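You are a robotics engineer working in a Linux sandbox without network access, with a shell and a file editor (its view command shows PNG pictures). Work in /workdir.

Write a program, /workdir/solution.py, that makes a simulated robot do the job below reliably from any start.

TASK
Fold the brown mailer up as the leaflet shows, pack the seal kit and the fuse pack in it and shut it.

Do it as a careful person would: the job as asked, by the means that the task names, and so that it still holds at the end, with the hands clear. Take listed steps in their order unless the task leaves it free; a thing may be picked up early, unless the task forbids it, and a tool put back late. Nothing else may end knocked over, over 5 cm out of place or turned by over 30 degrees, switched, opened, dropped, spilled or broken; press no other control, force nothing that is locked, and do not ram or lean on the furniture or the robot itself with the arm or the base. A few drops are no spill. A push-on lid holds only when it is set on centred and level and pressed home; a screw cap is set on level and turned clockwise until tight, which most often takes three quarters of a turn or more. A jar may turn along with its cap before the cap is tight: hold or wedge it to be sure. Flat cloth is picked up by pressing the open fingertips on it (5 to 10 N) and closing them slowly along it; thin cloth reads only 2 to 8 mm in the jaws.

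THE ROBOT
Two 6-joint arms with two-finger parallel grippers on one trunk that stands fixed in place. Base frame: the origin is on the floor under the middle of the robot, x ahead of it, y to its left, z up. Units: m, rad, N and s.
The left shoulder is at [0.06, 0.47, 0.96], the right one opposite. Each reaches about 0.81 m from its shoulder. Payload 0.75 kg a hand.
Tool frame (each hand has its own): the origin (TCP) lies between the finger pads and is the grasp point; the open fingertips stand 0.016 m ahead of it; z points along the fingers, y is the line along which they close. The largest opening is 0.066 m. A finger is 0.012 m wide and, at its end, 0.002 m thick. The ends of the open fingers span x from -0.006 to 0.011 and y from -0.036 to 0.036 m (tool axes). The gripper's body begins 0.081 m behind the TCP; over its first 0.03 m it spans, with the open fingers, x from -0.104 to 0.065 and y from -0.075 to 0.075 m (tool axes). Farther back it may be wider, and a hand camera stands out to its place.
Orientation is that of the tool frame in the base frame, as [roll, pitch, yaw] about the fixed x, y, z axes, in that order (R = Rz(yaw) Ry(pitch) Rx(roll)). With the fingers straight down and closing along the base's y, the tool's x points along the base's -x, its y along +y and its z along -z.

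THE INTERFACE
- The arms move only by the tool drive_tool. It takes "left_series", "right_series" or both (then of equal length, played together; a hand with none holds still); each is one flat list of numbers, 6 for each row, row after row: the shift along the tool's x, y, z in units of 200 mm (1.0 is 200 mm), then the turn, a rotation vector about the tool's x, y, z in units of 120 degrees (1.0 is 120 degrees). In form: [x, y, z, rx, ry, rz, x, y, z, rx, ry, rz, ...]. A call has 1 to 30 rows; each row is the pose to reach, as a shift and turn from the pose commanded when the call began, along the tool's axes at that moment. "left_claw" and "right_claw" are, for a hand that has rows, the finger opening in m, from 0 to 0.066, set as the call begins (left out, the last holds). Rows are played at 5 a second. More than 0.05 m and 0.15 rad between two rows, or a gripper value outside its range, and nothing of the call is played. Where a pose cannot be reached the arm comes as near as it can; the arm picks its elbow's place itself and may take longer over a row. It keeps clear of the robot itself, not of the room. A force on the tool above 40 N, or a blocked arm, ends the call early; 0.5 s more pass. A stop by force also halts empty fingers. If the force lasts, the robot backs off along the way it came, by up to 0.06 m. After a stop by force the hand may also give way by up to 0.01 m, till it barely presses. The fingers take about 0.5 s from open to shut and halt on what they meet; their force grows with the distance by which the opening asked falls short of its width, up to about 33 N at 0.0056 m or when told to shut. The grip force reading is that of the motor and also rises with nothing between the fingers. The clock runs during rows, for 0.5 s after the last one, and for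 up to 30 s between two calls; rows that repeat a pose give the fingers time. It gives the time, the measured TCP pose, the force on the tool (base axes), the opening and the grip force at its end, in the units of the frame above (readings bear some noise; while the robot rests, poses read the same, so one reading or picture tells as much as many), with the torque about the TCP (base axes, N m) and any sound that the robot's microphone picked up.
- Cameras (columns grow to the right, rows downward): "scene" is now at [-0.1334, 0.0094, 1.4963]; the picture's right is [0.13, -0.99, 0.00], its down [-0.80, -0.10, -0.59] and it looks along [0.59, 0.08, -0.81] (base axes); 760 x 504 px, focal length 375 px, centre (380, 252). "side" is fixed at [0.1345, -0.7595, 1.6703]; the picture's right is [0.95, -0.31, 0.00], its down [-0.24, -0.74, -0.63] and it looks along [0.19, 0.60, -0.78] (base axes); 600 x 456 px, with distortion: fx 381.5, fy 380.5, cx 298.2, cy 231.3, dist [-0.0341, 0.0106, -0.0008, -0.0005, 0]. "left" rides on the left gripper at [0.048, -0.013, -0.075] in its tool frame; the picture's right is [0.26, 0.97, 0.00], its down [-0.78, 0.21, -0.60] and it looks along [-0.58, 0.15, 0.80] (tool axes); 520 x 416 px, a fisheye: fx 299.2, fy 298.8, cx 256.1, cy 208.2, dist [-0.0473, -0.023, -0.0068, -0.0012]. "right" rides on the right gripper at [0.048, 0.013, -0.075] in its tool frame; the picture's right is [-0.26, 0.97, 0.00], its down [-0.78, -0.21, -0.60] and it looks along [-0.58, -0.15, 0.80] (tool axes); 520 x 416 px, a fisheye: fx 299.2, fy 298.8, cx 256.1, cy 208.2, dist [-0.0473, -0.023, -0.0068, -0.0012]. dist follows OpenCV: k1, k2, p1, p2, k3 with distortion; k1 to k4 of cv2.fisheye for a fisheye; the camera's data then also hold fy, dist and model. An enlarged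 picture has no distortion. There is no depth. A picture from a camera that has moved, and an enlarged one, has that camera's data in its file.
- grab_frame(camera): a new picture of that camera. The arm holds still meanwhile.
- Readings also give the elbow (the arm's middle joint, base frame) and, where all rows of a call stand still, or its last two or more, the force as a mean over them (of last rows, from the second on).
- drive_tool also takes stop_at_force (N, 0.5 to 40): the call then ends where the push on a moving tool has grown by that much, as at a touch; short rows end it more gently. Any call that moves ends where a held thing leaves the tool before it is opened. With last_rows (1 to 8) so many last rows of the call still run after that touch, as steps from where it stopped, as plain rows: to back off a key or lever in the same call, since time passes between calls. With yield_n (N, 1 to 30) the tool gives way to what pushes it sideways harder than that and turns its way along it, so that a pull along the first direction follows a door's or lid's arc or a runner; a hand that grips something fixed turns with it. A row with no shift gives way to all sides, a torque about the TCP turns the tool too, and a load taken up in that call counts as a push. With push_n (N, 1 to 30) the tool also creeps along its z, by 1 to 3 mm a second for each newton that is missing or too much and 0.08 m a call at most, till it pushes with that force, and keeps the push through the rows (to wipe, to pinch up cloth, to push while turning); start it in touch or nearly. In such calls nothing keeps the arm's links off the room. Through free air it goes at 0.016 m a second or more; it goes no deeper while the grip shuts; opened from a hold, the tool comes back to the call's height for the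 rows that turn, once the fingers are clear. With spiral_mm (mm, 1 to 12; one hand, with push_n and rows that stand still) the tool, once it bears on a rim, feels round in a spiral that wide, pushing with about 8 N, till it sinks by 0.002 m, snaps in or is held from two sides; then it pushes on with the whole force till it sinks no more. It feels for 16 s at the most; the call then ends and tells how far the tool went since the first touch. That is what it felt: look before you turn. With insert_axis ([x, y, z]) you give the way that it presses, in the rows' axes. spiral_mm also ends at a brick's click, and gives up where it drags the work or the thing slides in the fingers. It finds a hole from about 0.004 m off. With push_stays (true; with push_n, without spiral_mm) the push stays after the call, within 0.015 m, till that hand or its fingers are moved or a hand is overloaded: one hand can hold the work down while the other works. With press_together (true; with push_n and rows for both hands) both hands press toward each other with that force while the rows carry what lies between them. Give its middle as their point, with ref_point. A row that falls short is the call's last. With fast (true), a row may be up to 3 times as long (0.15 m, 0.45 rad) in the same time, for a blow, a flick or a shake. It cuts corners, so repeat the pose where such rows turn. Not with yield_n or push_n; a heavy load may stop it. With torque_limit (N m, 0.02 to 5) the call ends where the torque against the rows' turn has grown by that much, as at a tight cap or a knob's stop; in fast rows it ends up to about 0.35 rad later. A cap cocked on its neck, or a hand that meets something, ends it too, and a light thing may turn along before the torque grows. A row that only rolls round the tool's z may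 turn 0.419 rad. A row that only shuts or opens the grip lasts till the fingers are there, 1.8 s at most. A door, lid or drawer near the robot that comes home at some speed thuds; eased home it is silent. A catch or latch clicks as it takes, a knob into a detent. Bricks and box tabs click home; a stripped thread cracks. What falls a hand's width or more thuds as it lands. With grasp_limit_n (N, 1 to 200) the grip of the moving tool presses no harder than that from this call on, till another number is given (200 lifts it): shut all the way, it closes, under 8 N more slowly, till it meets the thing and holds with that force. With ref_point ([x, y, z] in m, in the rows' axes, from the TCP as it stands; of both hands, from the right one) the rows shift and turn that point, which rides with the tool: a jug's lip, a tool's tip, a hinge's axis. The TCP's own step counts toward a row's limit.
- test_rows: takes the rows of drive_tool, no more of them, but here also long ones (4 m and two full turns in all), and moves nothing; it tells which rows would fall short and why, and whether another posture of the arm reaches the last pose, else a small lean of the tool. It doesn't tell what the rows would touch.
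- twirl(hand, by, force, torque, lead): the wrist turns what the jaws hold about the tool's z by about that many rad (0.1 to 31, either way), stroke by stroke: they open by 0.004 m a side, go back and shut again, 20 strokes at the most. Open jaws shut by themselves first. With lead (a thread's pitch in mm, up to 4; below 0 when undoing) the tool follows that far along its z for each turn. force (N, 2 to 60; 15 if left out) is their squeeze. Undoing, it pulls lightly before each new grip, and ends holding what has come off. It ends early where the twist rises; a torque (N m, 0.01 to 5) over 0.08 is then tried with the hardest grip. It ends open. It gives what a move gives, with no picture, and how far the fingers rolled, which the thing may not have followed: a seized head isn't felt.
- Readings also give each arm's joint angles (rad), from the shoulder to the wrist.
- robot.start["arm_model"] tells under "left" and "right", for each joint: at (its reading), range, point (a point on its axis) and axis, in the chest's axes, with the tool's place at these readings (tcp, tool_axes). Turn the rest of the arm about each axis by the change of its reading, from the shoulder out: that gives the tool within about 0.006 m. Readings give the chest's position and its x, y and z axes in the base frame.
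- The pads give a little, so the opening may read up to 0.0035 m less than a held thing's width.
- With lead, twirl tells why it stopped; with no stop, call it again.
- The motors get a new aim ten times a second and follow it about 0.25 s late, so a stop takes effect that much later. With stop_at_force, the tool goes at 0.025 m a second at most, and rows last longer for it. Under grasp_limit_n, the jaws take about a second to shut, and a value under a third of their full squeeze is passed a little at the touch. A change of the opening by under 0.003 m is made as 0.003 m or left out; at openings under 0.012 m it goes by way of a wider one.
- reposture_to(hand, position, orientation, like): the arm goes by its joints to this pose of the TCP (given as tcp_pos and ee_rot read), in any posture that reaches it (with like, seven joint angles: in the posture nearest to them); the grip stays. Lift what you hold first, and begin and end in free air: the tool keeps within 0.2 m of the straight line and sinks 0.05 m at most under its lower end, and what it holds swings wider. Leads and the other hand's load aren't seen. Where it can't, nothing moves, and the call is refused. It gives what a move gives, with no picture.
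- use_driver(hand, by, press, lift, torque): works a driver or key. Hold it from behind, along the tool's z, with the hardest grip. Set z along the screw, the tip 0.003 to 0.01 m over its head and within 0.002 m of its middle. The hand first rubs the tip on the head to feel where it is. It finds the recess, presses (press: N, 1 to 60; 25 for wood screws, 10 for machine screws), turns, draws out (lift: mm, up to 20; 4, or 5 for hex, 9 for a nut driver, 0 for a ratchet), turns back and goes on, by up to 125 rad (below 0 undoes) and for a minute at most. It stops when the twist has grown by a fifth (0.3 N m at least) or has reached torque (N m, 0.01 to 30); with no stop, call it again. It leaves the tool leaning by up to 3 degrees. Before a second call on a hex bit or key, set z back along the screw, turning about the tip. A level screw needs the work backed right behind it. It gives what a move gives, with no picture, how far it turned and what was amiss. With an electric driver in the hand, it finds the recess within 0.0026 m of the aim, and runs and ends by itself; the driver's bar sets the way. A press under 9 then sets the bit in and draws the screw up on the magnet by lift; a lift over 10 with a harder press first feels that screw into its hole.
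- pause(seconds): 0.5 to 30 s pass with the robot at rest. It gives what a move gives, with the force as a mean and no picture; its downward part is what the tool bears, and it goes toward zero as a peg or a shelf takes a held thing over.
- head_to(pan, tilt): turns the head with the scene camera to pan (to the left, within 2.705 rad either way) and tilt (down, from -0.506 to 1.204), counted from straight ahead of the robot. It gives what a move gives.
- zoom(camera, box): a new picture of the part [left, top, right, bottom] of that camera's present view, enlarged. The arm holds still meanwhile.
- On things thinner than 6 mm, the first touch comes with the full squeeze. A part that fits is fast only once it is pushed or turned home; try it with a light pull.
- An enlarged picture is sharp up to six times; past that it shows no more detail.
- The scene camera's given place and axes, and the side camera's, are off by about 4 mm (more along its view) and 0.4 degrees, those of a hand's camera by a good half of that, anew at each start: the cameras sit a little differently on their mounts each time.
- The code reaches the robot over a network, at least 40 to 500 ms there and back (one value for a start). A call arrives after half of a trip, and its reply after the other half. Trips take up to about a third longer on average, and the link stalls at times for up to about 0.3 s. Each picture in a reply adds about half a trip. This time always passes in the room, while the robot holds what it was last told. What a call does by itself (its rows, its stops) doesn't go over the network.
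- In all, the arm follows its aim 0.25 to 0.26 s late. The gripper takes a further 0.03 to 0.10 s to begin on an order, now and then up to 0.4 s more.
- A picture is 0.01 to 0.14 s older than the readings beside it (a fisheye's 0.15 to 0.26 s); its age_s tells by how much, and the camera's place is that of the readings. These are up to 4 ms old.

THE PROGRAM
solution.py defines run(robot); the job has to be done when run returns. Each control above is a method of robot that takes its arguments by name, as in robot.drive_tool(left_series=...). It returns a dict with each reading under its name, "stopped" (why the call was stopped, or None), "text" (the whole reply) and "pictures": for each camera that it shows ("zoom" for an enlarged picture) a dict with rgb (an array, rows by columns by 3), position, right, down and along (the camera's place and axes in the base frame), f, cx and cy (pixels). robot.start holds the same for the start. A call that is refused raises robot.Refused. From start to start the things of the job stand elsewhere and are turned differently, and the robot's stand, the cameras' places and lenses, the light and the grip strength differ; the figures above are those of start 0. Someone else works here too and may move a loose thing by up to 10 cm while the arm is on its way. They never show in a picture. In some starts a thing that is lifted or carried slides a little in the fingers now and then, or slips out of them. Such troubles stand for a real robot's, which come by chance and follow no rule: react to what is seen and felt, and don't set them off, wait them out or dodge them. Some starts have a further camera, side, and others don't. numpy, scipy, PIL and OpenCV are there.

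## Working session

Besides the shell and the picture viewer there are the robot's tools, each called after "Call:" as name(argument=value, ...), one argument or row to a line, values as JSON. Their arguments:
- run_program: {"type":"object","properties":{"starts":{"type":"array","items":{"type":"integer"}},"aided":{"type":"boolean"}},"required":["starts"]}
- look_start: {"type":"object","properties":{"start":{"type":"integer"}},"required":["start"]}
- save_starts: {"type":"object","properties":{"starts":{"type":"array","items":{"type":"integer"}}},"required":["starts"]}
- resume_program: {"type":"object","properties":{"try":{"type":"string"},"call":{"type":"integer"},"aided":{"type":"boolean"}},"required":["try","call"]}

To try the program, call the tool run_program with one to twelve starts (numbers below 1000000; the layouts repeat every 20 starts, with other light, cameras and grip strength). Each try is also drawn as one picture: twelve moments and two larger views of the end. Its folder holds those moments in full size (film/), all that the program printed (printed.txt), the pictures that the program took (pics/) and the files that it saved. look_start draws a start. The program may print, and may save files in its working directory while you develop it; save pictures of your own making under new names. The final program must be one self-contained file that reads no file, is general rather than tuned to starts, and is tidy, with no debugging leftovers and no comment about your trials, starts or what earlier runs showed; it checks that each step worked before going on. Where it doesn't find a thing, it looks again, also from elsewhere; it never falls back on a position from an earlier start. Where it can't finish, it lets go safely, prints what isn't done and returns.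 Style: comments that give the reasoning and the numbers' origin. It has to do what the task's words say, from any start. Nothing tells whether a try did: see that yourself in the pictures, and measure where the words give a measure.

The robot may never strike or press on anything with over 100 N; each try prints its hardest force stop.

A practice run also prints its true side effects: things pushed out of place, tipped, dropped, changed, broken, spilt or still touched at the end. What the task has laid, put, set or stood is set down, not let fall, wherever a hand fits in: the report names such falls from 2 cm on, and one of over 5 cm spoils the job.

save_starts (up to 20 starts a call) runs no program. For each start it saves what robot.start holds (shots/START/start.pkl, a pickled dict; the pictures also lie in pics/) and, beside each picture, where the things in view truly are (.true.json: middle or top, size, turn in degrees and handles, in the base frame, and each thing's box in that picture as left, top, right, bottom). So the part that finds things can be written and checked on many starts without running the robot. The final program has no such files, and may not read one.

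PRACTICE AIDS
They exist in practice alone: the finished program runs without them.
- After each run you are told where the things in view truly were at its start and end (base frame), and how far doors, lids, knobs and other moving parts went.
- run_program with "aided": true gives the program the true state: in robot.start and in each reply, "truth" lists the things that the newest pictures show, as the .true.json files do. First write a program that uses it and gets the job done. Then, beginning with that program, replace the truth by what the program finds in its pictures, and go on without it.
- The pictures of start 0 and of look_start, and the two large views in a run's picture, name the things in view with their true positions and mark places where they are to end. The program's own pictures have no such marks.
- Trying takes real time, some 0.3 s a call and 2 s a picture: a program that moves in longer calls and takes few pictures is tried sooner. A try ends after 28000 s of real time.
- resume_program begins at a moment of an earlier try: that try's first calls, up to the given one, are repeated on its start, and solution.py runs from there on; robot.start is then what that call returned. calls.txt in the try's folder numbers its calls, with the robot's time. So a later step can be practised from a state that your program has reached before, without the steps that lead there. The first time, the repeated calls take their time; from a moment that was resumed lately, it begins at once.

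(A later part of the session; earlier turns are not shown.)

```bash
cd /workdir && cat src/f_job.py | head -c 29000
```

```text
# ---------------------------------------------------------------------------------------------
# The job
# ---------------------------------------------------------------------------------------------
# Hand poses are written for the left hand in the mailer's frame and mirrored for the right.
# In DOWN the jaws close along v and the gripper's bulky side faces the lid. That side faces the
# robot in TURNED, outward in ACROSS and inward in ALONG.
TURNED, ACROSS, ALONG, ASKEW = (rot(Z, angle) @ DOWN for angle in (180, 90, -90, -150))
WAY = {'back': 1, 'front': -1}
FACING = {'back': TURNED, 'front': DOWN}
HOLD = 17
# The blank is longer than the room between the leaflet and the place where both arms reach all
# round it, so its back wall is raised at a nearer place first.
FIRST_PLACE = {'x': 298.0, 'y': 0.0, 'yaw': 0.0}
WORK_PLACE = {'x': 410.0, 'y': 0.0, 'yaw': 0.0}
# Where a hand has room to turn, and where it is out of the picture.
BESIDE, AWAY = np.array([380, 320, TABLE + 165]), np.array([330, 520, TABLE + 220])


def outward(angle, A):
    """The attitude A with the hand's body leaning out to its own side."""
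    return rot(X, -angle) @ A


def nearward(angle, A):
    """The attitude A with the hand's body leaning toward the robot."""
    return rot(Y, -angle) @ A


def mirrored(hand, p, A):
    mirror = np.diag([1, SIDE[hand], 1])
    return mirror @ p, mirror @ A @ mirror


def bearing(hand, p):
    return np.degrees(np.arctan2(*(p - shoulder(hand))[1::-1]))


def beside(hand, waypoint):
    """The pose beside the mailer with the wrist about as at a waypoint."""
    p = BESIDE * [1, SIDE[hand], 1]
    return p, rot(Z, bearing(hand, p) - bearing(hand, waypoint[0])) @ waypoint[1]


def within_reach(hand, p, R):
    """R, leant toward the shoulder as far as is needed to reach p with the elbow well bent."""
    across = unit(np.cross(p - shoulder(hand), Z))
    for lean in range(0, 60, 2):
        leant = rot(across, lean) @ R
        if np.linalg.norm(p - HAND * leant[:, 2] - shoulder(hand)) < 575:
            break
    return leant


def on_lid(lean, along, v, inward=0):
    """A point that rides with the lid, which leans so far from upright toward shut."""
    return nearward(lean, np.array([-inward, v, along])) + [WALL + 1, 0, HEIGHT + THICK / 2]


class Job:
    def __init__(self, robot):
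        self.robot = robot
        self.arms = Arms(robot)
        self.sight = Sight(robot, self.arms)
        self.state = {}

    # ----- Getting about

    def at(self, hand, point, A, shift=0, force=(0, 0, 0), state=None):
        """A waypoint; the middle between the fingertips is shifted from the point along the jaws."""
        state, mirror = state or self.state, np.diag([1, SIDE[hand], 1])
        F = rot(Z, state['yaw']) @ mirror
        return F @ (point + A[:, 1] * shift) + [state['x'], state['y'], TABLE], F @ A @ mirror, F @ force

    def tip(self, hand, shift=0):
        """Where the point of such a waypoint has got to."""
        p, R = self.arms[hand].pose()
        p = p - R[:, 1] * shift * SIDE[hand] - [self.state['x'], self.state['y'], TABLE]
        return p @ rot(Z, self.state['yaw']) * [1, SIDE[hand], 1]

    def go(self, hand, *path, claw=None, **options):
        """Move one hand. If the other one holds the mailer down, it braces against the push."""
        paths, holder = {hand: path}, self.arms[OTHER[hand]]
        if holder.force[2] <= -HOLD:
            paths[holder.hand] = [(*holder.aim(), (*way, 0 * Z)[2] * [-0.7, -0.7, 0] - HOLD * Z) for way in path]
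        self.arms.move(paths, claws=None if claw is None else {hand: claw}, **options)

    def both(self, path, hands=SIDE, claw=None, **options):
        """Move the hands together; path gives a hand's waypoints."""
        self.arms.move({hand: path(hand) for hand in hands}, claws=None if claw is None else dict.fromkeys(hands, claw), **options)

    def enter(self, path, hands=SIDE, claw=OPEN):
        self.both(lambda hand: [beside(hand, path(hand)[0]), *path(hand)], hands, claw, swing=[0, 1], speed=200)

    def withdraw(self, hand, back=0, up=0):
        """Waypoints that draw back along the fingers, then go up."""
        p, R = self.arms[hand].aim()
        p = p - back * R[:, 2]
        return [(p + min(up, 3) * Z, R), (p + up * Z, R)]

    def leave(self, hands=SIDE, back=0, up=0):
        def path(hand):
            out = self.withdraw(hand, back, up)
            return [*out, beside(hand, out[-1])]

        self.both(path, hands, swing=[2], speed=200)

    def stand_back(self, hands=SIDE):
        self.both(lambda hand: [mirrored(hand, AWAY, DOWN)], hands, swing=[0], speed=280)

    def pinch(self, hands, what):
        self.arms.grip(hands, 0)
        if not all(0.8 < self.arms[hand].width < 5 for hand in hands):
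            raise Failed('the jaws missed the ' + what)

    def hold_down(self, hand, u, v, A):
        """Press the floor on the table with the shut fingertips."""
        p, R, _ = self.at(hand, (u, v, THICK + 2), A)
        R = within_reach(hand, p, R)
        self.enter(lambda _: [(p + 90 * Z, R), (p + 6 * Z, R)], [hand], 0)
        self.go(hand, (p + Z, R), (p, R, -HOLD * Z), speed=12)

    # ----- Getting ready

    def calibrate(self):
        """Show each hand's camera the flat blank, with the wrist in all the ways the job needs."""
        tour = (((290, 90, 100), DOWN), ((380, 150, 90), ALONG), ((470, 110, 110), ASKEW),
                ((470, 200, 100), outward(40, rot(Z, -120) @ DOWN)), ((320, 190, 80), outward(48, rot(Z, 20) @ DOWN)),
                ((340, 170, 150), nearward(50, outward(95, ACROSS))), ((380, 30, 140), outward(50, ACROSS)))
        for hand in SIDE:
            self.arms.reposture(hand, *mirrored(hand, AWAY, DOWN))
        view, pose = self.sight.blank()
        sightings, aside = [Sighting(view)], np.clip(on_table(85 * X, pose)[1] / 2, -60, 60)
        for hand in SIDE:
            for point, A in tour:
                p, R = mirrored(hand, point, A)
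                p = p + [0, aside, TABLE]
                self.go(hand, (p, within_reach(hand, p, R)), swing=[0], claw=OPEN, speed=220)
                sightings.append(self.sight.from_hand(hand))
            self.stand_back([hand])
        if abs(self.sight.blank()[1] - pose).max() > 1:
            raise Failed('the blank was moved')
        pose, errors = adjust(sightings, pose)
        self.sight.twist = errors[None][0]
        for hand in SIDE:
            self.arms[hand].offset, self.arms[hand].shift = errors[hand][1:]
        self.state = dict(zip(FIRST_PLACE, pose), **dict.fromkeys(list(PANELS)[1:], 0.0))

    def carry(self, name, pose, target, level=0):
        """Take a carton across its width and set it down at (x, y, yaw), on a level above the table."""
        hand = 'left' if pose[1] > 0 else 'right'
        p, q = on_table(8 * Z, pose), on_table((8 + level) * Z, target)
        # Of the two ways to hold it, take the one with the gripper's bulky side away from the
        # leaflet and the lid, if the wrist turns that far.
        turn = min((a for a in pose[2] % 180 + 180 * np.arange(-2, 2) if abs(a - bearing(hand, p)) < 160),
                   key=lambda a: cos(a + 40 * SIDE[hand]))
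        end = target[2] % 180 - 180 * (turn < 0)
        R = within_reach(hand, p, rot(Z, turn - end) @ within_reach(hand, q, rot(Z, end) @ DOWN))
        S = rot(Z, end - turn) @ R
        self.go(hand, (p + 150 * Z, R), (p + 60 * Z, R), swing=[0], claw=OPEN, speed=200)
        self.tell('hover ' + name)
        self.go(hand, (p + 20 * Z, R), (p, R), speed=60)
        self.arms.grip([hand], 0, grasp_limit_n=10)
        self.tell('gripped')
        if abs(self.arms[hand].width + 1 - CARTONS[name][1]) > 5:
            raise Failed('the jaws missed the ' + name)
        high = (HEIGHT + 28 if level else 16) * Z
        self.go(hand, (p + 8 * Z, R), (p + high, R), (q + high - level * Z + bool(level) * 220 * SIDE[hand] * Y, S),
                (q + high - level * Z, S), (q + 8 * Z, S), speed=100, laden=True)
        self.go(hand, (q, S, -2 * Z), speed=12)
        self.tell('set')
        self.arms.grip([hand], self.arms[hand].width + 9, grasp_limit_n=200)
        self.leave([hand], up=90 - level)
        self.stand_back([hand])

    def clear_away(self, name):
        pose = self.find(name)
        side = np.sign(pose[1])
        limit = max(325, side * self.state['y'] + 255)
        if (side * carton_body(CARTONS[name], pose)[:, 1]).min() < limit:
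            self.carry(name, pose, (420, side * (limit + 70), 90))

    def slide_blank(self):
        """Clamp the flat blank between two fingertips at the ends of its back ears, and slide it."""
        def clamp(hand, t, gap, height, squeeze=0, load=0):
            state = {key: self.state[key] + t * (FIRST_PLACE[key] - self.state[key]) for key in FIRST_PLACE}
            p, _, force = self.at(hand, (78, 150 + gap, table[hand] + height), DOWN, force=(0, -squeeze, -load), state=state)
            R = rot(Z, state['yaw'] / 2) @ mirrored(hand, p, outward(8, DOWN))[1]
            R = within_reach(hand, p - SIDE[hand] * R[:, 1] * OPEN / 2, R)
            return p - SIDE[hand] * R[:, 1] * OPEN / 2, R, force

        table = dict.fromkeys(SIDE, 0)
        self.enter(lambda h: [clamp(h, 0, 10, 80), clamp(h, 0, 9, 6)])
        self.both(lambda h: [clamp(h, 0, 8, -1, 0, 5)], speed=12)
        table = {hand: self.tip(hand, -OPEN / 2)[2] for hand in SIDE}
        self.both(lambda h: [clamp(h, 0, 8, 0, 0, 1), clamp(h, 0, 0, 0, 3, 1), clamp(h, 0, 0, 0, 7, 1), clamp(h, 0, 0, 0, 7, 3)], speed=12)
        self.both(lambda h: [clamp(h, t, -0.5, 7, 7) for t in steps(0, 1, 0.34)], speed=44)
        self.both(lambda h: [clamp(h, 1, 0, 5, 3), clamp(h, 1, 10, 5), clamp(h, 1, 12, 50)], speed=60)
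        self.leave()
        self.look('slid')

    # ----- The back and front walls

    def pry(self, hand, A, finger, u, hinge, radius, angle, dwell=0):
        """Lift a flat flap by friction: push on its edge toward its crease and rise along its arc."""
        edge, shift = np.array([u, hinge + radius, 0.0]), -finger * OPEN / 2

        def to(point, inward=0, down=0):
            return self.at(hand, point, A, shift, (0, -inward, -down))

        self.enter(lambda _: [to(edge + [0, 7, 70]), to(edge + [0, 7, 5])], [hand])
        self.go(hand, to(edge + [0, 6, -1], 0, 5), speed=12)
        edge[2] = self.tip(hand, shift)[2]
        self.tell('  z %.1f' % edge[2])
        self.go(hand, to(edge + 6 * Y, 0, 1), to(edge, 1, 1), to(edge, 4, 1), to(edge, 8, 1), to(edge, 8, 4), speed=10)
        self.tell('  met %s' % (self.tip(hand, shift) - edge).round(1))
        edge = self.tip(hand, shift)
        arc = [to(edge + radius * np.array([0, cos(a) - 1, sin(a)]), 8 * cos(a)) for a in steps(0, angle, 230 / radius)]
        self.go(hand, *[to(edge + z * Z, 8) for z in (0, 0.3, 0.6, 1, 2)], *arc[1:], speed=21, dwell=dwell)
        self.go(hand, to(edge + [0, 15, radius * sin(angle)]), speed=45)
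        self.tell('pried')
        return edge[2]

    def on_ear(self, hand, wall, angle, width=THICK, push=0, out=25, state=None):
        """Jaws round an ear, one fingertip behind the card, with its wall at an angle."""
        way = WAY[wall]
        tilt = np.interp(angle, [14, 30, 105, 148, 175], [42, 30, -14, -28, -44])
        rise = np.interp(angle, [14, 50, 75, 105, 148, 175], [8, 36, 38, 36, 28, 22])
        fold = rot(Y, -way * angle)
        A = fold @ rot(Z, -way * rise) @ outward(90 - tilt, FACING[wall])
        point = fold @ [way * 45, END + out * cos(tilt), out * sin(tilt) - THICK / 2]
        return self.at(hand, point + [way * WALL, 0, THICK / 2], A, way * width / 2, fold[:, 2] * push, state)

    def lift_wall(self, wall, hand='left'):
        way = WAY[wall]

        def ramp(u, v, w):
            return self.at(hand, (way * u, v, w), outward(48, FACING[wall]), way * 20)

        self.hold_down(OTHER[hand], 3 * way, -38, outward(10, DOWN if wall == 'back' else TURNED))
        low = self.pry(hand, outward(10, FACING[wall]), -way, way * 80, END, 55, 46) + 7
        self.go(hand, ramp(94, 175, 30), ramp(94, 160, low), claw=40, swing=[0])
        self.go(hand, ramp(94, 140, low), ramp(98, 124, 14), self.on_ear(hand, wall, 0, 40), speed=35)
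        self.go(hand, self.on_ear(hand, wall, 0, 14), claw=14)
        self.go(hand, self.on_ear(hand, wall, 0))
        self.pinch([hand], 'ear')
        self.go(hand, *[self.on_ear(hand, wall, a, push=spring(wall, a) / 32) for a in steps(14, 98, 12)], speed=60, dwell=10)
        self.tell('lifted')
        self.go(hand, self.on_ear(hand, wall, 84, push=1), speed=60)
        self.leave([OTHER[hand]], up=90)
        self.look('up')

    def raise_wall(self, wall):
        hands = list(SIDE)
        if self.state[wall] < 30:
            self.lift_wall(wall, hands.pop(0))
        now = self.state[wall]

        def turn(*stages, speed=60):
            self.both(lambda h: [(*self.on_ear(h, wall, angle, state=WORK_PLACE)[:2], -down * Z) for angle, down in stages], speed=speed)

        self.enter(lambda h: [self.on_ear(h, wall, now, out=out) for out in (90, 25)], hands, 50)
        self.pinch(hands, 'ear')
        self.tell('both')
        turn((84, 0))
        self.tell('carried')
        turn((96, 1), (108, 2), (120, 3), (130, 4))
        turn((145, 7), (160, 11), speed=30)
        self.tell('pushed')
        self.arms.wait(12)
        self.tell('over')
        turn((140, 3), (126, 2), (112, 1), (98, 0), (84, 0))
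        self.arms.grip(SIDE, 24)
        self.both(lambda h: [self.on_ear(h, wall, 84, out=85, state=WORK_PLACE)])
        self.leave()
        self.look(wall)

    # ----- The side walls

    def fold_ears(self, hand, last, dwell):
        """Push each ear round from outside with the shut fingertips."""
        A = outward(54, rot(Z, 20) @ DOWN)
        self.enter(lambda _: [self.at(hand, (0, 200, 60), A)], [hand], 0)
        for wall, way in WAY.items():
            ear, tilt = '%s %s ear' % (hand, wall), rot(Y, way * (90 - self.state[wall]))

            def behind(angle, r=30, push=0):
                along, normal = tilt @ [-way * sin(angle), cos(angle), 0], tilt @ [-way * cos(angle), -sin(angle), 0]
                point = [way * WALL, END, 0] + tilt @ Z * 28 + r * along - np.interp(angle, [0, 90], [8, 3]) * normal
                return self.at(hand, point, rot(Z, way * np.interp(angle, [110, 160], [0, 14])) @ A, force=normal * push)

            first = min(self.state[ear], 0) - 15
            self.go(hand, self.at(hand, (0, 200, 60), A), self.at(hand, (way * 90, 170, 32), A), speed=180)
            self.go(hand, behind(first, 66), behind(first, 38),
                    *[behind(a, 30, spring(ear, max(a, 0)) / 30) for a in steps(first, last, 15)[1:]], speed=50, dwell=dwell)
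            self.tell('ear')
            self.go(hand, behind(90, 30, 0.5), behind(70, 45), behind(50, 75), self.at(hand, (0, 200, 60), A))
        self.leave([hand])
        self.look('ears')

    def lift_side(self, hand):
        def to(v, z, lean):
            return self.at(hand, (0, v, z), nearward(max(0, 16 - lean / 2), outward(lean, DOWN)), -20)

        low = self.pry(hand, outward(10, DOWN), 1, 0, 164, 65, 40, dwell=5) + 6
        self.go(hand, to(245, 25, 48), to(238, low, 48), claw=40, swing=[0])
        self.go(hand, to(210, low, 48), to(195, 20, 48), speed=40)
        self.go(hand, *[to(SIDE_WALL + r * cos(a), r * sin(a), lean) for a, r, lean in
                        ((25, 88, 45), (45, 84, 34), (65, 84, 25), (82, 84, 18), (97, 84, 12))], speed=80, dwell=10)
        self.go(hand, to(125, 84, 15), to(160, 110, 25), to(200, 120, 25), to(250, 90, 25))
        self.look('free')

    def over_side(self, hand, v, z, lean, width, push=0, down=0):
        """Open jaws astride the side wall, the inner fingertip at (v, z)."""
        clear = np.interp(lean, [20, 60], [7, 0])  # of the lid
        return self.at(hand, (-1 - clear, v, z), outward(lean, nearward(4 + clear, DOWN)), width / 2, (0, -push, -down))

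    def sweep(self, hand):
        def to(v, z, lean, *force):
            return self.over_side(hand, v, z, lean, 40, *force)

        self.go(hand, to(205, 50, 33), claw=40)
        self.go(hand, to(150, 57, 33), to(120, 78, 33, 1), to(100, 86, 33, 1.5), speed=70)
        self.go(hand, to(80, 88, 33, 1.5), to(68, 80, 33, 1.5, 1.5), to(69, 67, 40, 1, 2.5), speed=35)
        self.tell('held %s' % self.tip(hand, 20).round(1))

    def square(self, hand):
        self.go(hand, *self.withdraw(hand, up=30), self.at(hand, (0, 110, 90), outward(15, ASKEW)))
        for wall, v, lean in (('front', 80, 15), ('back', 117, 48)):
            way, ear, now = WAY[wall], self.state['%s %s ear' % (hand, wall)] * (v > END), self.state[wall]

            def to(angle, back=0, pull=0, down=0):
                tilt = rot(Y, way * (90 - angle)) @ rot(Z, way * ear)
                A = rot(Y, -way * (5 + (90 - angle) / 4)) @ tilt @ outward(lean, ALONG)
                point = [way * WALL, END, THICK / 2] + tilt @ [0, v - END, 44] - back * A[:, 2]
                return self.at(hand, point, A, force=(-way * pull, 0, -down))

            self.go(hand, to(now, 50), to(now), swing=[0], claw=30, speed=150)
            self.pinch([hand], wall + ' wall')
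            self.go(hand, to(now, 0, 0, 12), to(85, 0, 1, 12), speed=25, dwell=2)
            self.tell('pulled')
            if wall == 'front':
                self.go(hand, to(88, 0, 1))
                self.arms.grip([hand], 30)
                self.go(hand, to(88, 45))

    def roll_in(self, hand):
        def to(*where):
            return self.over_side(hand, *where)

        helper = OTHER[hand]
        self.arms.clicks = 0
        self.arms.grip([hand], 32)
        self.go(hand, to(86.5, 71, 66, 32, 3, 3), to(86.5, 64, 66, 32, 3, 8), speed=15)
        self.tell('down %s' % self.tip(hand, 16).round(1))
        self.go(hand, to(86.5, 62, 66, 32, 4, 13), speed=15, dwell=30)
        self.tell('bent %s' % self.tip(hand, 16).round(1))
        self.go(hand, to(84, 64, 60, 32, 1, 3), to(72, 60, 35, 32, 0, 2), to(70, 48, 15, 32, 0, 2), speed=30)
        self.tell('over %s' % self.tip(hand, 16).round(1))
        if self.arms[helper].width > 0.8:
            self.go(helper, self.arms[helper].aim())
            self.arms.grip([helper], 30)
            self.leave([helper], back=60, up=60)
        else:
            self.go(helper, *self.withdraw(helper, up=20), *[self.at(helper, (0, v, 88), outward(14, ASKEW)) for v in (70, 160)])
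            self.leave([helper])
        self.go(hand, to(69, 32, -9, 32, 0, 2), to(69, 20, -9, 32, 0, 1), speed=30)
        self.tell('low')
        self.arms.grip([hand], 0)
        self.tell('pinched')
        self.arms.grip([hand], 0, grasp_limit_n=5)
        p, R = self.arms[hand].pose()[0], self.arms[hand].aim()[1]
        self.go(hand, (p, R), (p - 2 * Z, R, -6 * Z), (p - 4 * Z, R, -12 * Z), speed=10, dwell=2)
        self.go(hand, (p - 4 * Z, R))
        self.tell('dragged')
        self.arms.grip([hand], OPEN, grasp_limit_n=200)
        self.leave([hand], up=90)

    def fold_side(self, hand):
        holder = OTHER[hand]
        first = self.state[holder + ' outer'] < 80
        self.hold_down(holder, -5, 35, nearward(4, outward(14, ASKEW)))
        if self.state[hand + ' outer'] < 25:
            self.fold_ears(hand, *((128, 5) if first else (150, 20)))
            self.lift_side(hand)
        self.sweep(hand)
        if first:
            self.square(holder)
        self.roll_in(hand)
        self.look('locked')

    # ----- Packing and shutting

    def pack(self, name):
        level = THICK + (name == 'fuse pack') * CARTONS['seal kit'][2]
        self.stand_back()
        middle = self.at('left', (2, 0, 0), DOWN)[0]
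        self.carry(name, self.find(name), (*middle[:2], self.state['yaw'] + 90), level)
        self.look('packed')

    def on_wing(self, hand, lid, wing, slant, splay, out=0, push=0, shut=0):
        fold = nearward(lid, rot(Z, wing))
        A = fold @ outward(slant, nearward(-splay, ALONG))
        point = on_lid(lid, 83, WING) + fold @ (38 * Y) - out * A[:, 2]
        return self.at(hand, point, A, force=-push * fold[:, 0] - nearward(lid, shut * X))

    def fold_wings(self):
        lid = self.state['lid'] + self.state['back'] - 90
        self.enter(lambda h: [self.on_wing(h, lid, 0, 35, min(lid + 12, 0), out) for out in (50, 0)], claw=36)
        self.both(lambda h: [self.on_wing(h, max(lid, -18), 0, 25, -6)], speed=60)
        self.pinch(SIDE, 'wing')
        fold = [(-8, 0, 8, -4)] + [(5, a, 3, a / 6.5, 0, spring('left wing', a) / 38, 0.5) for a in steps(20, 96, 20)]
        lower = [(a, 96, 2, 15, 0, 2.4, 1) for a in steps(15, 55, 10)] + [(54, 89, 2, 5, 0, 0, 0.5)]
        self.both(lambda h: [self.on_wing(h, *way) for way in fold + lower], speed=50)
        self.tell('in')

    def leave_wing(self, hand):
        self.arms.grip([hand], 26)
        p, R, _ = self.on_wing(hand, 54, 89, 2, 5, 40)
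        self.go(hand, (p, R), speed=60)
        self.go(hand, (p + [0, 110 * SIDE[hand], 10], nearward(-20, R)), speed=90)

    def tuck_in(self, hand='left'):
        holder = OTHER[hand]

        def gripping(lid, tuck, out=0, lead=0):
            A = nearward(lid + tuck + lead, rot(Z, -tuck / 15) @ outward(100, ACROSS))
            return self.at(hand, on_lid(lid, LID, 71 + out) + nearward(lid + tuck, 26 * Z), A)

        def pushing(lid, tuck, off=0, push=0):
            point = on_lid(lid, LID, 5) + nearward(lid + tuck, (4 + off, 0, 36))
            return self.at(hand, point, nearward(36, outward(14, rot(Z, 45) @ DOWN)), force=nearward(78, -push * Z))

        def atop(lid, up=0, push=0):
            return self.at(holder, on_lid(lid, 48, 10, -4 - up), outward(32, DOWN), force=nearward(lid, -push * X))

        def on_hinge(up=0, push=0):
            return self.at(holder, (WALL + 4, -8, HEIGHT + 6 + up), outward(32, DOWN), force=-push * Z)

        def together(*stages, dwell=0):
            self.arms.move({hand: [pushing(lid - 2, tuck, 0, push) for lid, tuck, push, _ in stages],
                            holder: [atop(lid, 0, press) for lid, _, _, press in stages]}, speed=25, dwell=dwell)

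        self.leave_wing(hand)
        self.go(hand, self.at(hand, (-40, 200, 130), outward(40, DOWN)), swing=[0], claw=40, speed=150)
        self.look('out')
        lid = self.state['lid'] + self.state['back'] - 90
        self.go(hand, gripping(lid, 0, 90), gripping(lid, 0), swing=[0], speed=150)
        self.pinch([hand], 'tuck flap')
        self.leave_wing(holder)
        self.go(holder, self.at(holder, (30, 160, 160), outward(35, DOWN)), on_hinge(60), on_hinge(10), swing=[0], claw=0, speed=150)
        self.go(holder, on_hinge(0, 8), speed=15)
        self.tell('held')
        self.go(hand, *[gripping(46, a, 0, min(a / 4, 10)) for a in steps(10, 102, 18)], speed=60, dwell=25)
        self.tell('over')
        self.go(hand, gripping(44, 80), gripping(43, 58), speed=60)
        self.go(holder, on_hinge(15), atop(43, 14), atop(43), speed=50)
        self.arms.grip([hand], 20)
        self.go(hand, gripping(43, 58, 60), speed=60)
        self.tell('rest')
        self.enter(lambda _: [pushing(43, 55, 50), pushing(43, 55, 8)], [hand], 0)
        together((43, 58, 0, 1), (44, 72, 1, 1.5), (45, 86, 2, 2), (46, 100, 2.6, 2.5), (47, 112, 3, 3), (48, 125, 3.4, 3.5), dwell=10)
        self.tell('pushed')
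        together((56, 124, 3, 5), (63, 120, 3, 6.5), (70, 112, 2.5, 7), (72, 106, 1, 7), dwell=3)
        self.tell('entered')
        self.go(hand, pushing(65, 85, 20), speed=40)
        self.tell('let')
        self.go(holder, atop(80, 0, 6), atop(89, 0, 8), speed=15, dwell=10)
        self.tell('down')
        self.leave(up=50)
        self.look('let')

    def press_lid(self, hand='left'):
        def top(lid, up=0, push=0):
            return self.at(hand, on_lid(lid, 98, 10, -2 - up), outward(15, ACROSS), force=-push * Z)

        self.enter(lambda _: [top(62, 35)], [hand], 0)
        self.go(hand, top(70, 3), top(80, 0, 2), top(90, 0, 3), top(90, 0, 6), speed=30, dwell=10)
        self.leave([hand], up=60)
        self.look('shut')
```

```bash
cd /workdir && cat over.py real.py ed.py lg.sh tmp/all.py; echo ----
```

```text
# ---- dev overlay: truth instead of vision
LONG={'front':'front wall','back':'back wall','lid':'lid','tuck':'tuck flap'}
for s_ in SIDE:
    for a_,b_ in(('front ear',)*2,('back ear',)*2,('wing','lid wing'),('outer','outer wall'),('top','wall top'),('inner','inner wall')): LONG[s_+' '+a_]=s_+' '+b_
TR={}; LAST={}
def remember(r):
    TR.update({t['name'].replace('brown mailer ',''):t for t in r.get('truth',[])}); LAST['n']=LAST.get('n',-1)+1; LAST['t']=r.get('time',LAST.get('t'))
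    if r.get('pictures'): LAST['pic']=list(r['pictures'].values())[0]; LAST['seen']=[t['name'] for t in r.get('truth',[])]
    if r.get('stopped'): print('STOP',LAST['n'],r['stopped'][:90])
    for k in r:
        if 'reach' in k or 'body' in k or 'sound' in k or 'heard' in k: print('  >',LAST['n'],k,str(r[k])[:100])
    return r
class Spy:
    def __init__(s,robot): s.r=robot; s.start=remember(robot.start); s.Refused=robot.Refused
    def __getattr__(s,n): return lambda **k:(snapshot(),remember(getattr(s.r,n)(**k)))[1]
def true_state():
    m=TR['brown mailer']; psi=m['yaw']+90
    if 'left outer wall' in TR and 'right outer wall' in TR:
        d=np.array(TR['left outer wall']['pivot'])-TR['right outer wall']['pivot']; psi+=np.clip(np.degrees(np.arctan2(-d[0],d[1]))-psi,-.5,.5)
    return dict(x=m['centre'][0]*1000,y=m['centre'][1]*1000,yaw=psi,**{n:TR.get(l,{}).get('now',89. if n in('back','front') and TR.get('left outer wall',{}).get('now',0)>80 else 0.) for n,l in LONG.items()})
def brief(st): return '%.0f %.0f %.1f | '%(st['x'],st['y'],st['yaw'])+' '.join('%s=%.0f'%(''.join(w[0] for w in n.split()) if ' ' in n else n,st[n]) for n in LONG if abs(st[n]-LAST.get('st',{}).get(n,0))>1.5)
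def tell(s,tag):
    st=true_state(); print(LAST['n'],'%.0fs'%LAST['t'],tag,brief(st),'tilt %s'%TR['brown mailer']['tilt'] if TR['brown mailer']['tilt'] else '','w',*[round(s.arms[h].width) for h in SIDE],'e',*[round(np.linalg.norm(s.arms[h].pose()[0]-s.arms[h].aim()[0])) for h in SIDE])
    LAST['st']={n:st[n] if abs(st[n]-LAST.get('st',{}).get(n,0))>1.5 else LAST.get('st',{}).get(n,0) for n in LONG}
FIX=[0,0,0,0,0]; SHOTS=[]
def fix(x,y,yaw):
    p=rot(Z,FIX[4])@[x-FIX[0],y-FIX[1],0]; return p[0]+FIX[2],p[1]+FIX[3],yaw+FIX[4]
def fixed_state():
    st=true_state(); st['x'],st['y'],st['yaw']=fix(st['x'],st['y'],st['yaw']); return st
def true_item(n): return np.array(fix(TR[n]['centre'][0]*1000,TR[n]['centre'][1]*1000,TR[n]['yaw']))
def record(s,tag,pts):
    import copy
    if not REAL: return
    s.sight.zoom(pts); SHOTS.append(dict(tag=tag,n=LAST['n'],pic=LAST['pic'],arms={h:dict(a.__dict__) for h,a in s.arms.arm.items()},twist=s.sight.twist,state=fixed_state(),seen=LAST['seen'],items={n:true_item(n) for n in CARTONS if n in TR}))
def look(s,tag=''):
    record(s,tag,np.r_[corners((230,-250,740),(600,250,740)),[[560,0,985]]])
    tell(s,tag); s.state=fixed_state()
    if tag in('packed',): print('   ',[(TR[n]['centre'],TR[n]['yaw'],TR[n].get('tilt')) for n in CARTONS])
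def find(s,n):
    record(s,'wide '+n,corners((220,-560,740),(760,560,740))); record(s,'near '+n,carton_body((260,260,0),(*true_item(n)[:2],0))); return true_item(n)
cal0=Job.calibrate
def calibrate(s):
    cal0(s); st=true_state(); FIX[:]=st['x'],st['y'],s.state['x'],s.state['y'],s.state['yaw']-st['yaw']; print('cal',np.round(FIX,1),*[(s.arms[h].offset*1000).round() for h in SIDE])
Job.look=look; Job.tell=tell; Job.find=find; Job.calibrate=calibrate; REAL=False

def trace(j,shift=-33):
    go=j.go
    def go2(hand,*a,**k):
        go(hand,*a,**k); e=j.arms[hand].pose()[0]-j.arms[hand].aim()[0]; print('   ',LAST['n'],hand,j.tip(hand,shift).round(1),'e',e.round(1),brief(true_state()))
    j.go=go2
Job.trace=trace
np.set_printoptions(suppress=True)

LOG={}
import pickle
def snapshot():
    j=LAST.get('job')
    if j: LOG[LAST['n']]=pickle.dumps((LAST['n'],{h:a.__dict__ for h,a in j.arms.arm.items()},{k:v for k,v in j.sight.__dict__.items() if k not in('robot','arms','whole','debug')},{k:v for k,v in j.__dict__.items() if k not in('robot','arms','sight','go','look')},FIX,TR))
def restore(j,z):
    n,A,S,J,F,T=pickle.loads(z); LAST['n']+=n; FIX[:]=F; TR.update({**T,**TR}); j.sight.__dict__.update(S); j.__dict__.update(J)
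    for h in A: j.arms[h].__dict__.update(A[h])
"""real.py [stay=RUN:n] stmts|file.py ... : build solution.py for an aided run (prints go to log.txt)"""
import sys,glob,pickle
src=''.join(open(f).read() for f in sorted(glob.glob('src/*.py')))+open('over.py').read()
stay=[a[5:].split(':') for a in sys.argv if a.startswith('stay=')]; sys.argv=[a for a in sys.argv if not a.startswith('stay=')]
if stay:
    D=glob.glob(f'runs/{stay[0][0]}*')[0]; L=pickle.load(open(D+'/log.pkl','rb')); n=int(stay[0][1]); z=pickle.loads(L[n]); y=pickle.loads(L[n-1])
    for h in z[1]: z[1][h].update({k:y[1][h][k] for k in('command','goal','force','sense')})
    src+='\nSTAY=%r\n'%pickle.dumps(z)
else: src+='\nSTAY=None\n'
src+='''
import pickle,builtins,traceback
REAL=True; OUT=open('log.txt','w')
def print(*a): builtins.print(*a,file=OUT,flush=True)
def run(robot):
    j=Job(Spy(robot)); LAST['job']=j
    if STAY: restore(j,STAY)
    def side(): j.robot.zoom(camera='side',box=[190,100,400,260])
    try:
'''+''.join('        %s\n'%a for x in sys.argv[1:] for a in (open(x).read().splitlines() if x.endswith('.py') else [x]))+'''    except Failed as e: print('FAILED',e); j.look('failed')
    except Exception: print(traceback.format_exc()[-600:])
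    finally: pickle.dump(LOG,open('log.pkl','wb')); pickle.dump(SHOTS,open('shots.pkl','wb'))
'''
open('solution.py','w').write(src)
"""helpers for editing the sources"""
import glob,re
def sub(old,new,count=1):
    F=[f for f in glob.glob('/workdir/src/*.py') if old in open(f).read()]
    assert len(F)==1,(old,F); s=open(F[0]).read(); assert count!=1 or s.count(old)==1,('many',old); open(F[0],'w').write(s.replace(old,new))
def put(new,name=None):
    """replace a def by name (first def in new), keeping its place"""
    new=new.strip('\n')+'\n'; m=re.search(r'^( *)def (\w+)',new,re.M); ind,name=m[1],name or m[2]
    pat=re.compile(r'^%sdef %s\(.*?\n(?=\n*(?: {0,%d}\S|\Z))'%(ind,name,len(ind)),re.M|re.S)
    F=[f for f in glob.glob('/workdir/src/*.py') if pat.search(open(f).read())]; assert len(F)==1,(name,F)
    s=open(F[0]).read(); assert len(pat.findall(s))==1,name; open(F[0],'w').write(pat.sub(lambda _:new,s))
#!/bin/bash
# lg.sh [grep pattern]: logs of the newest run
cd /workdir; date; N=$(ls runs | sort -V | tail -1 | cut -d_ -f1)
for D in runs/${N}_*; do echo "== $D"; grep -E "${1:-.}" $D/log.txt | cut -c1-170; done
j.calibrate(); j.look('cal')
for n in CARTONS: j.clear_away(n)
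j.look('clear'); j.slide_blank(); j.raise_wall('back'); j.raise_wall('front'); j.fold_side('left'); j.fold_side('right')
for n in CARTONS: j.pack(n)
j.fold_wings(); j.tuck_in(); j.press_lid()
----
```

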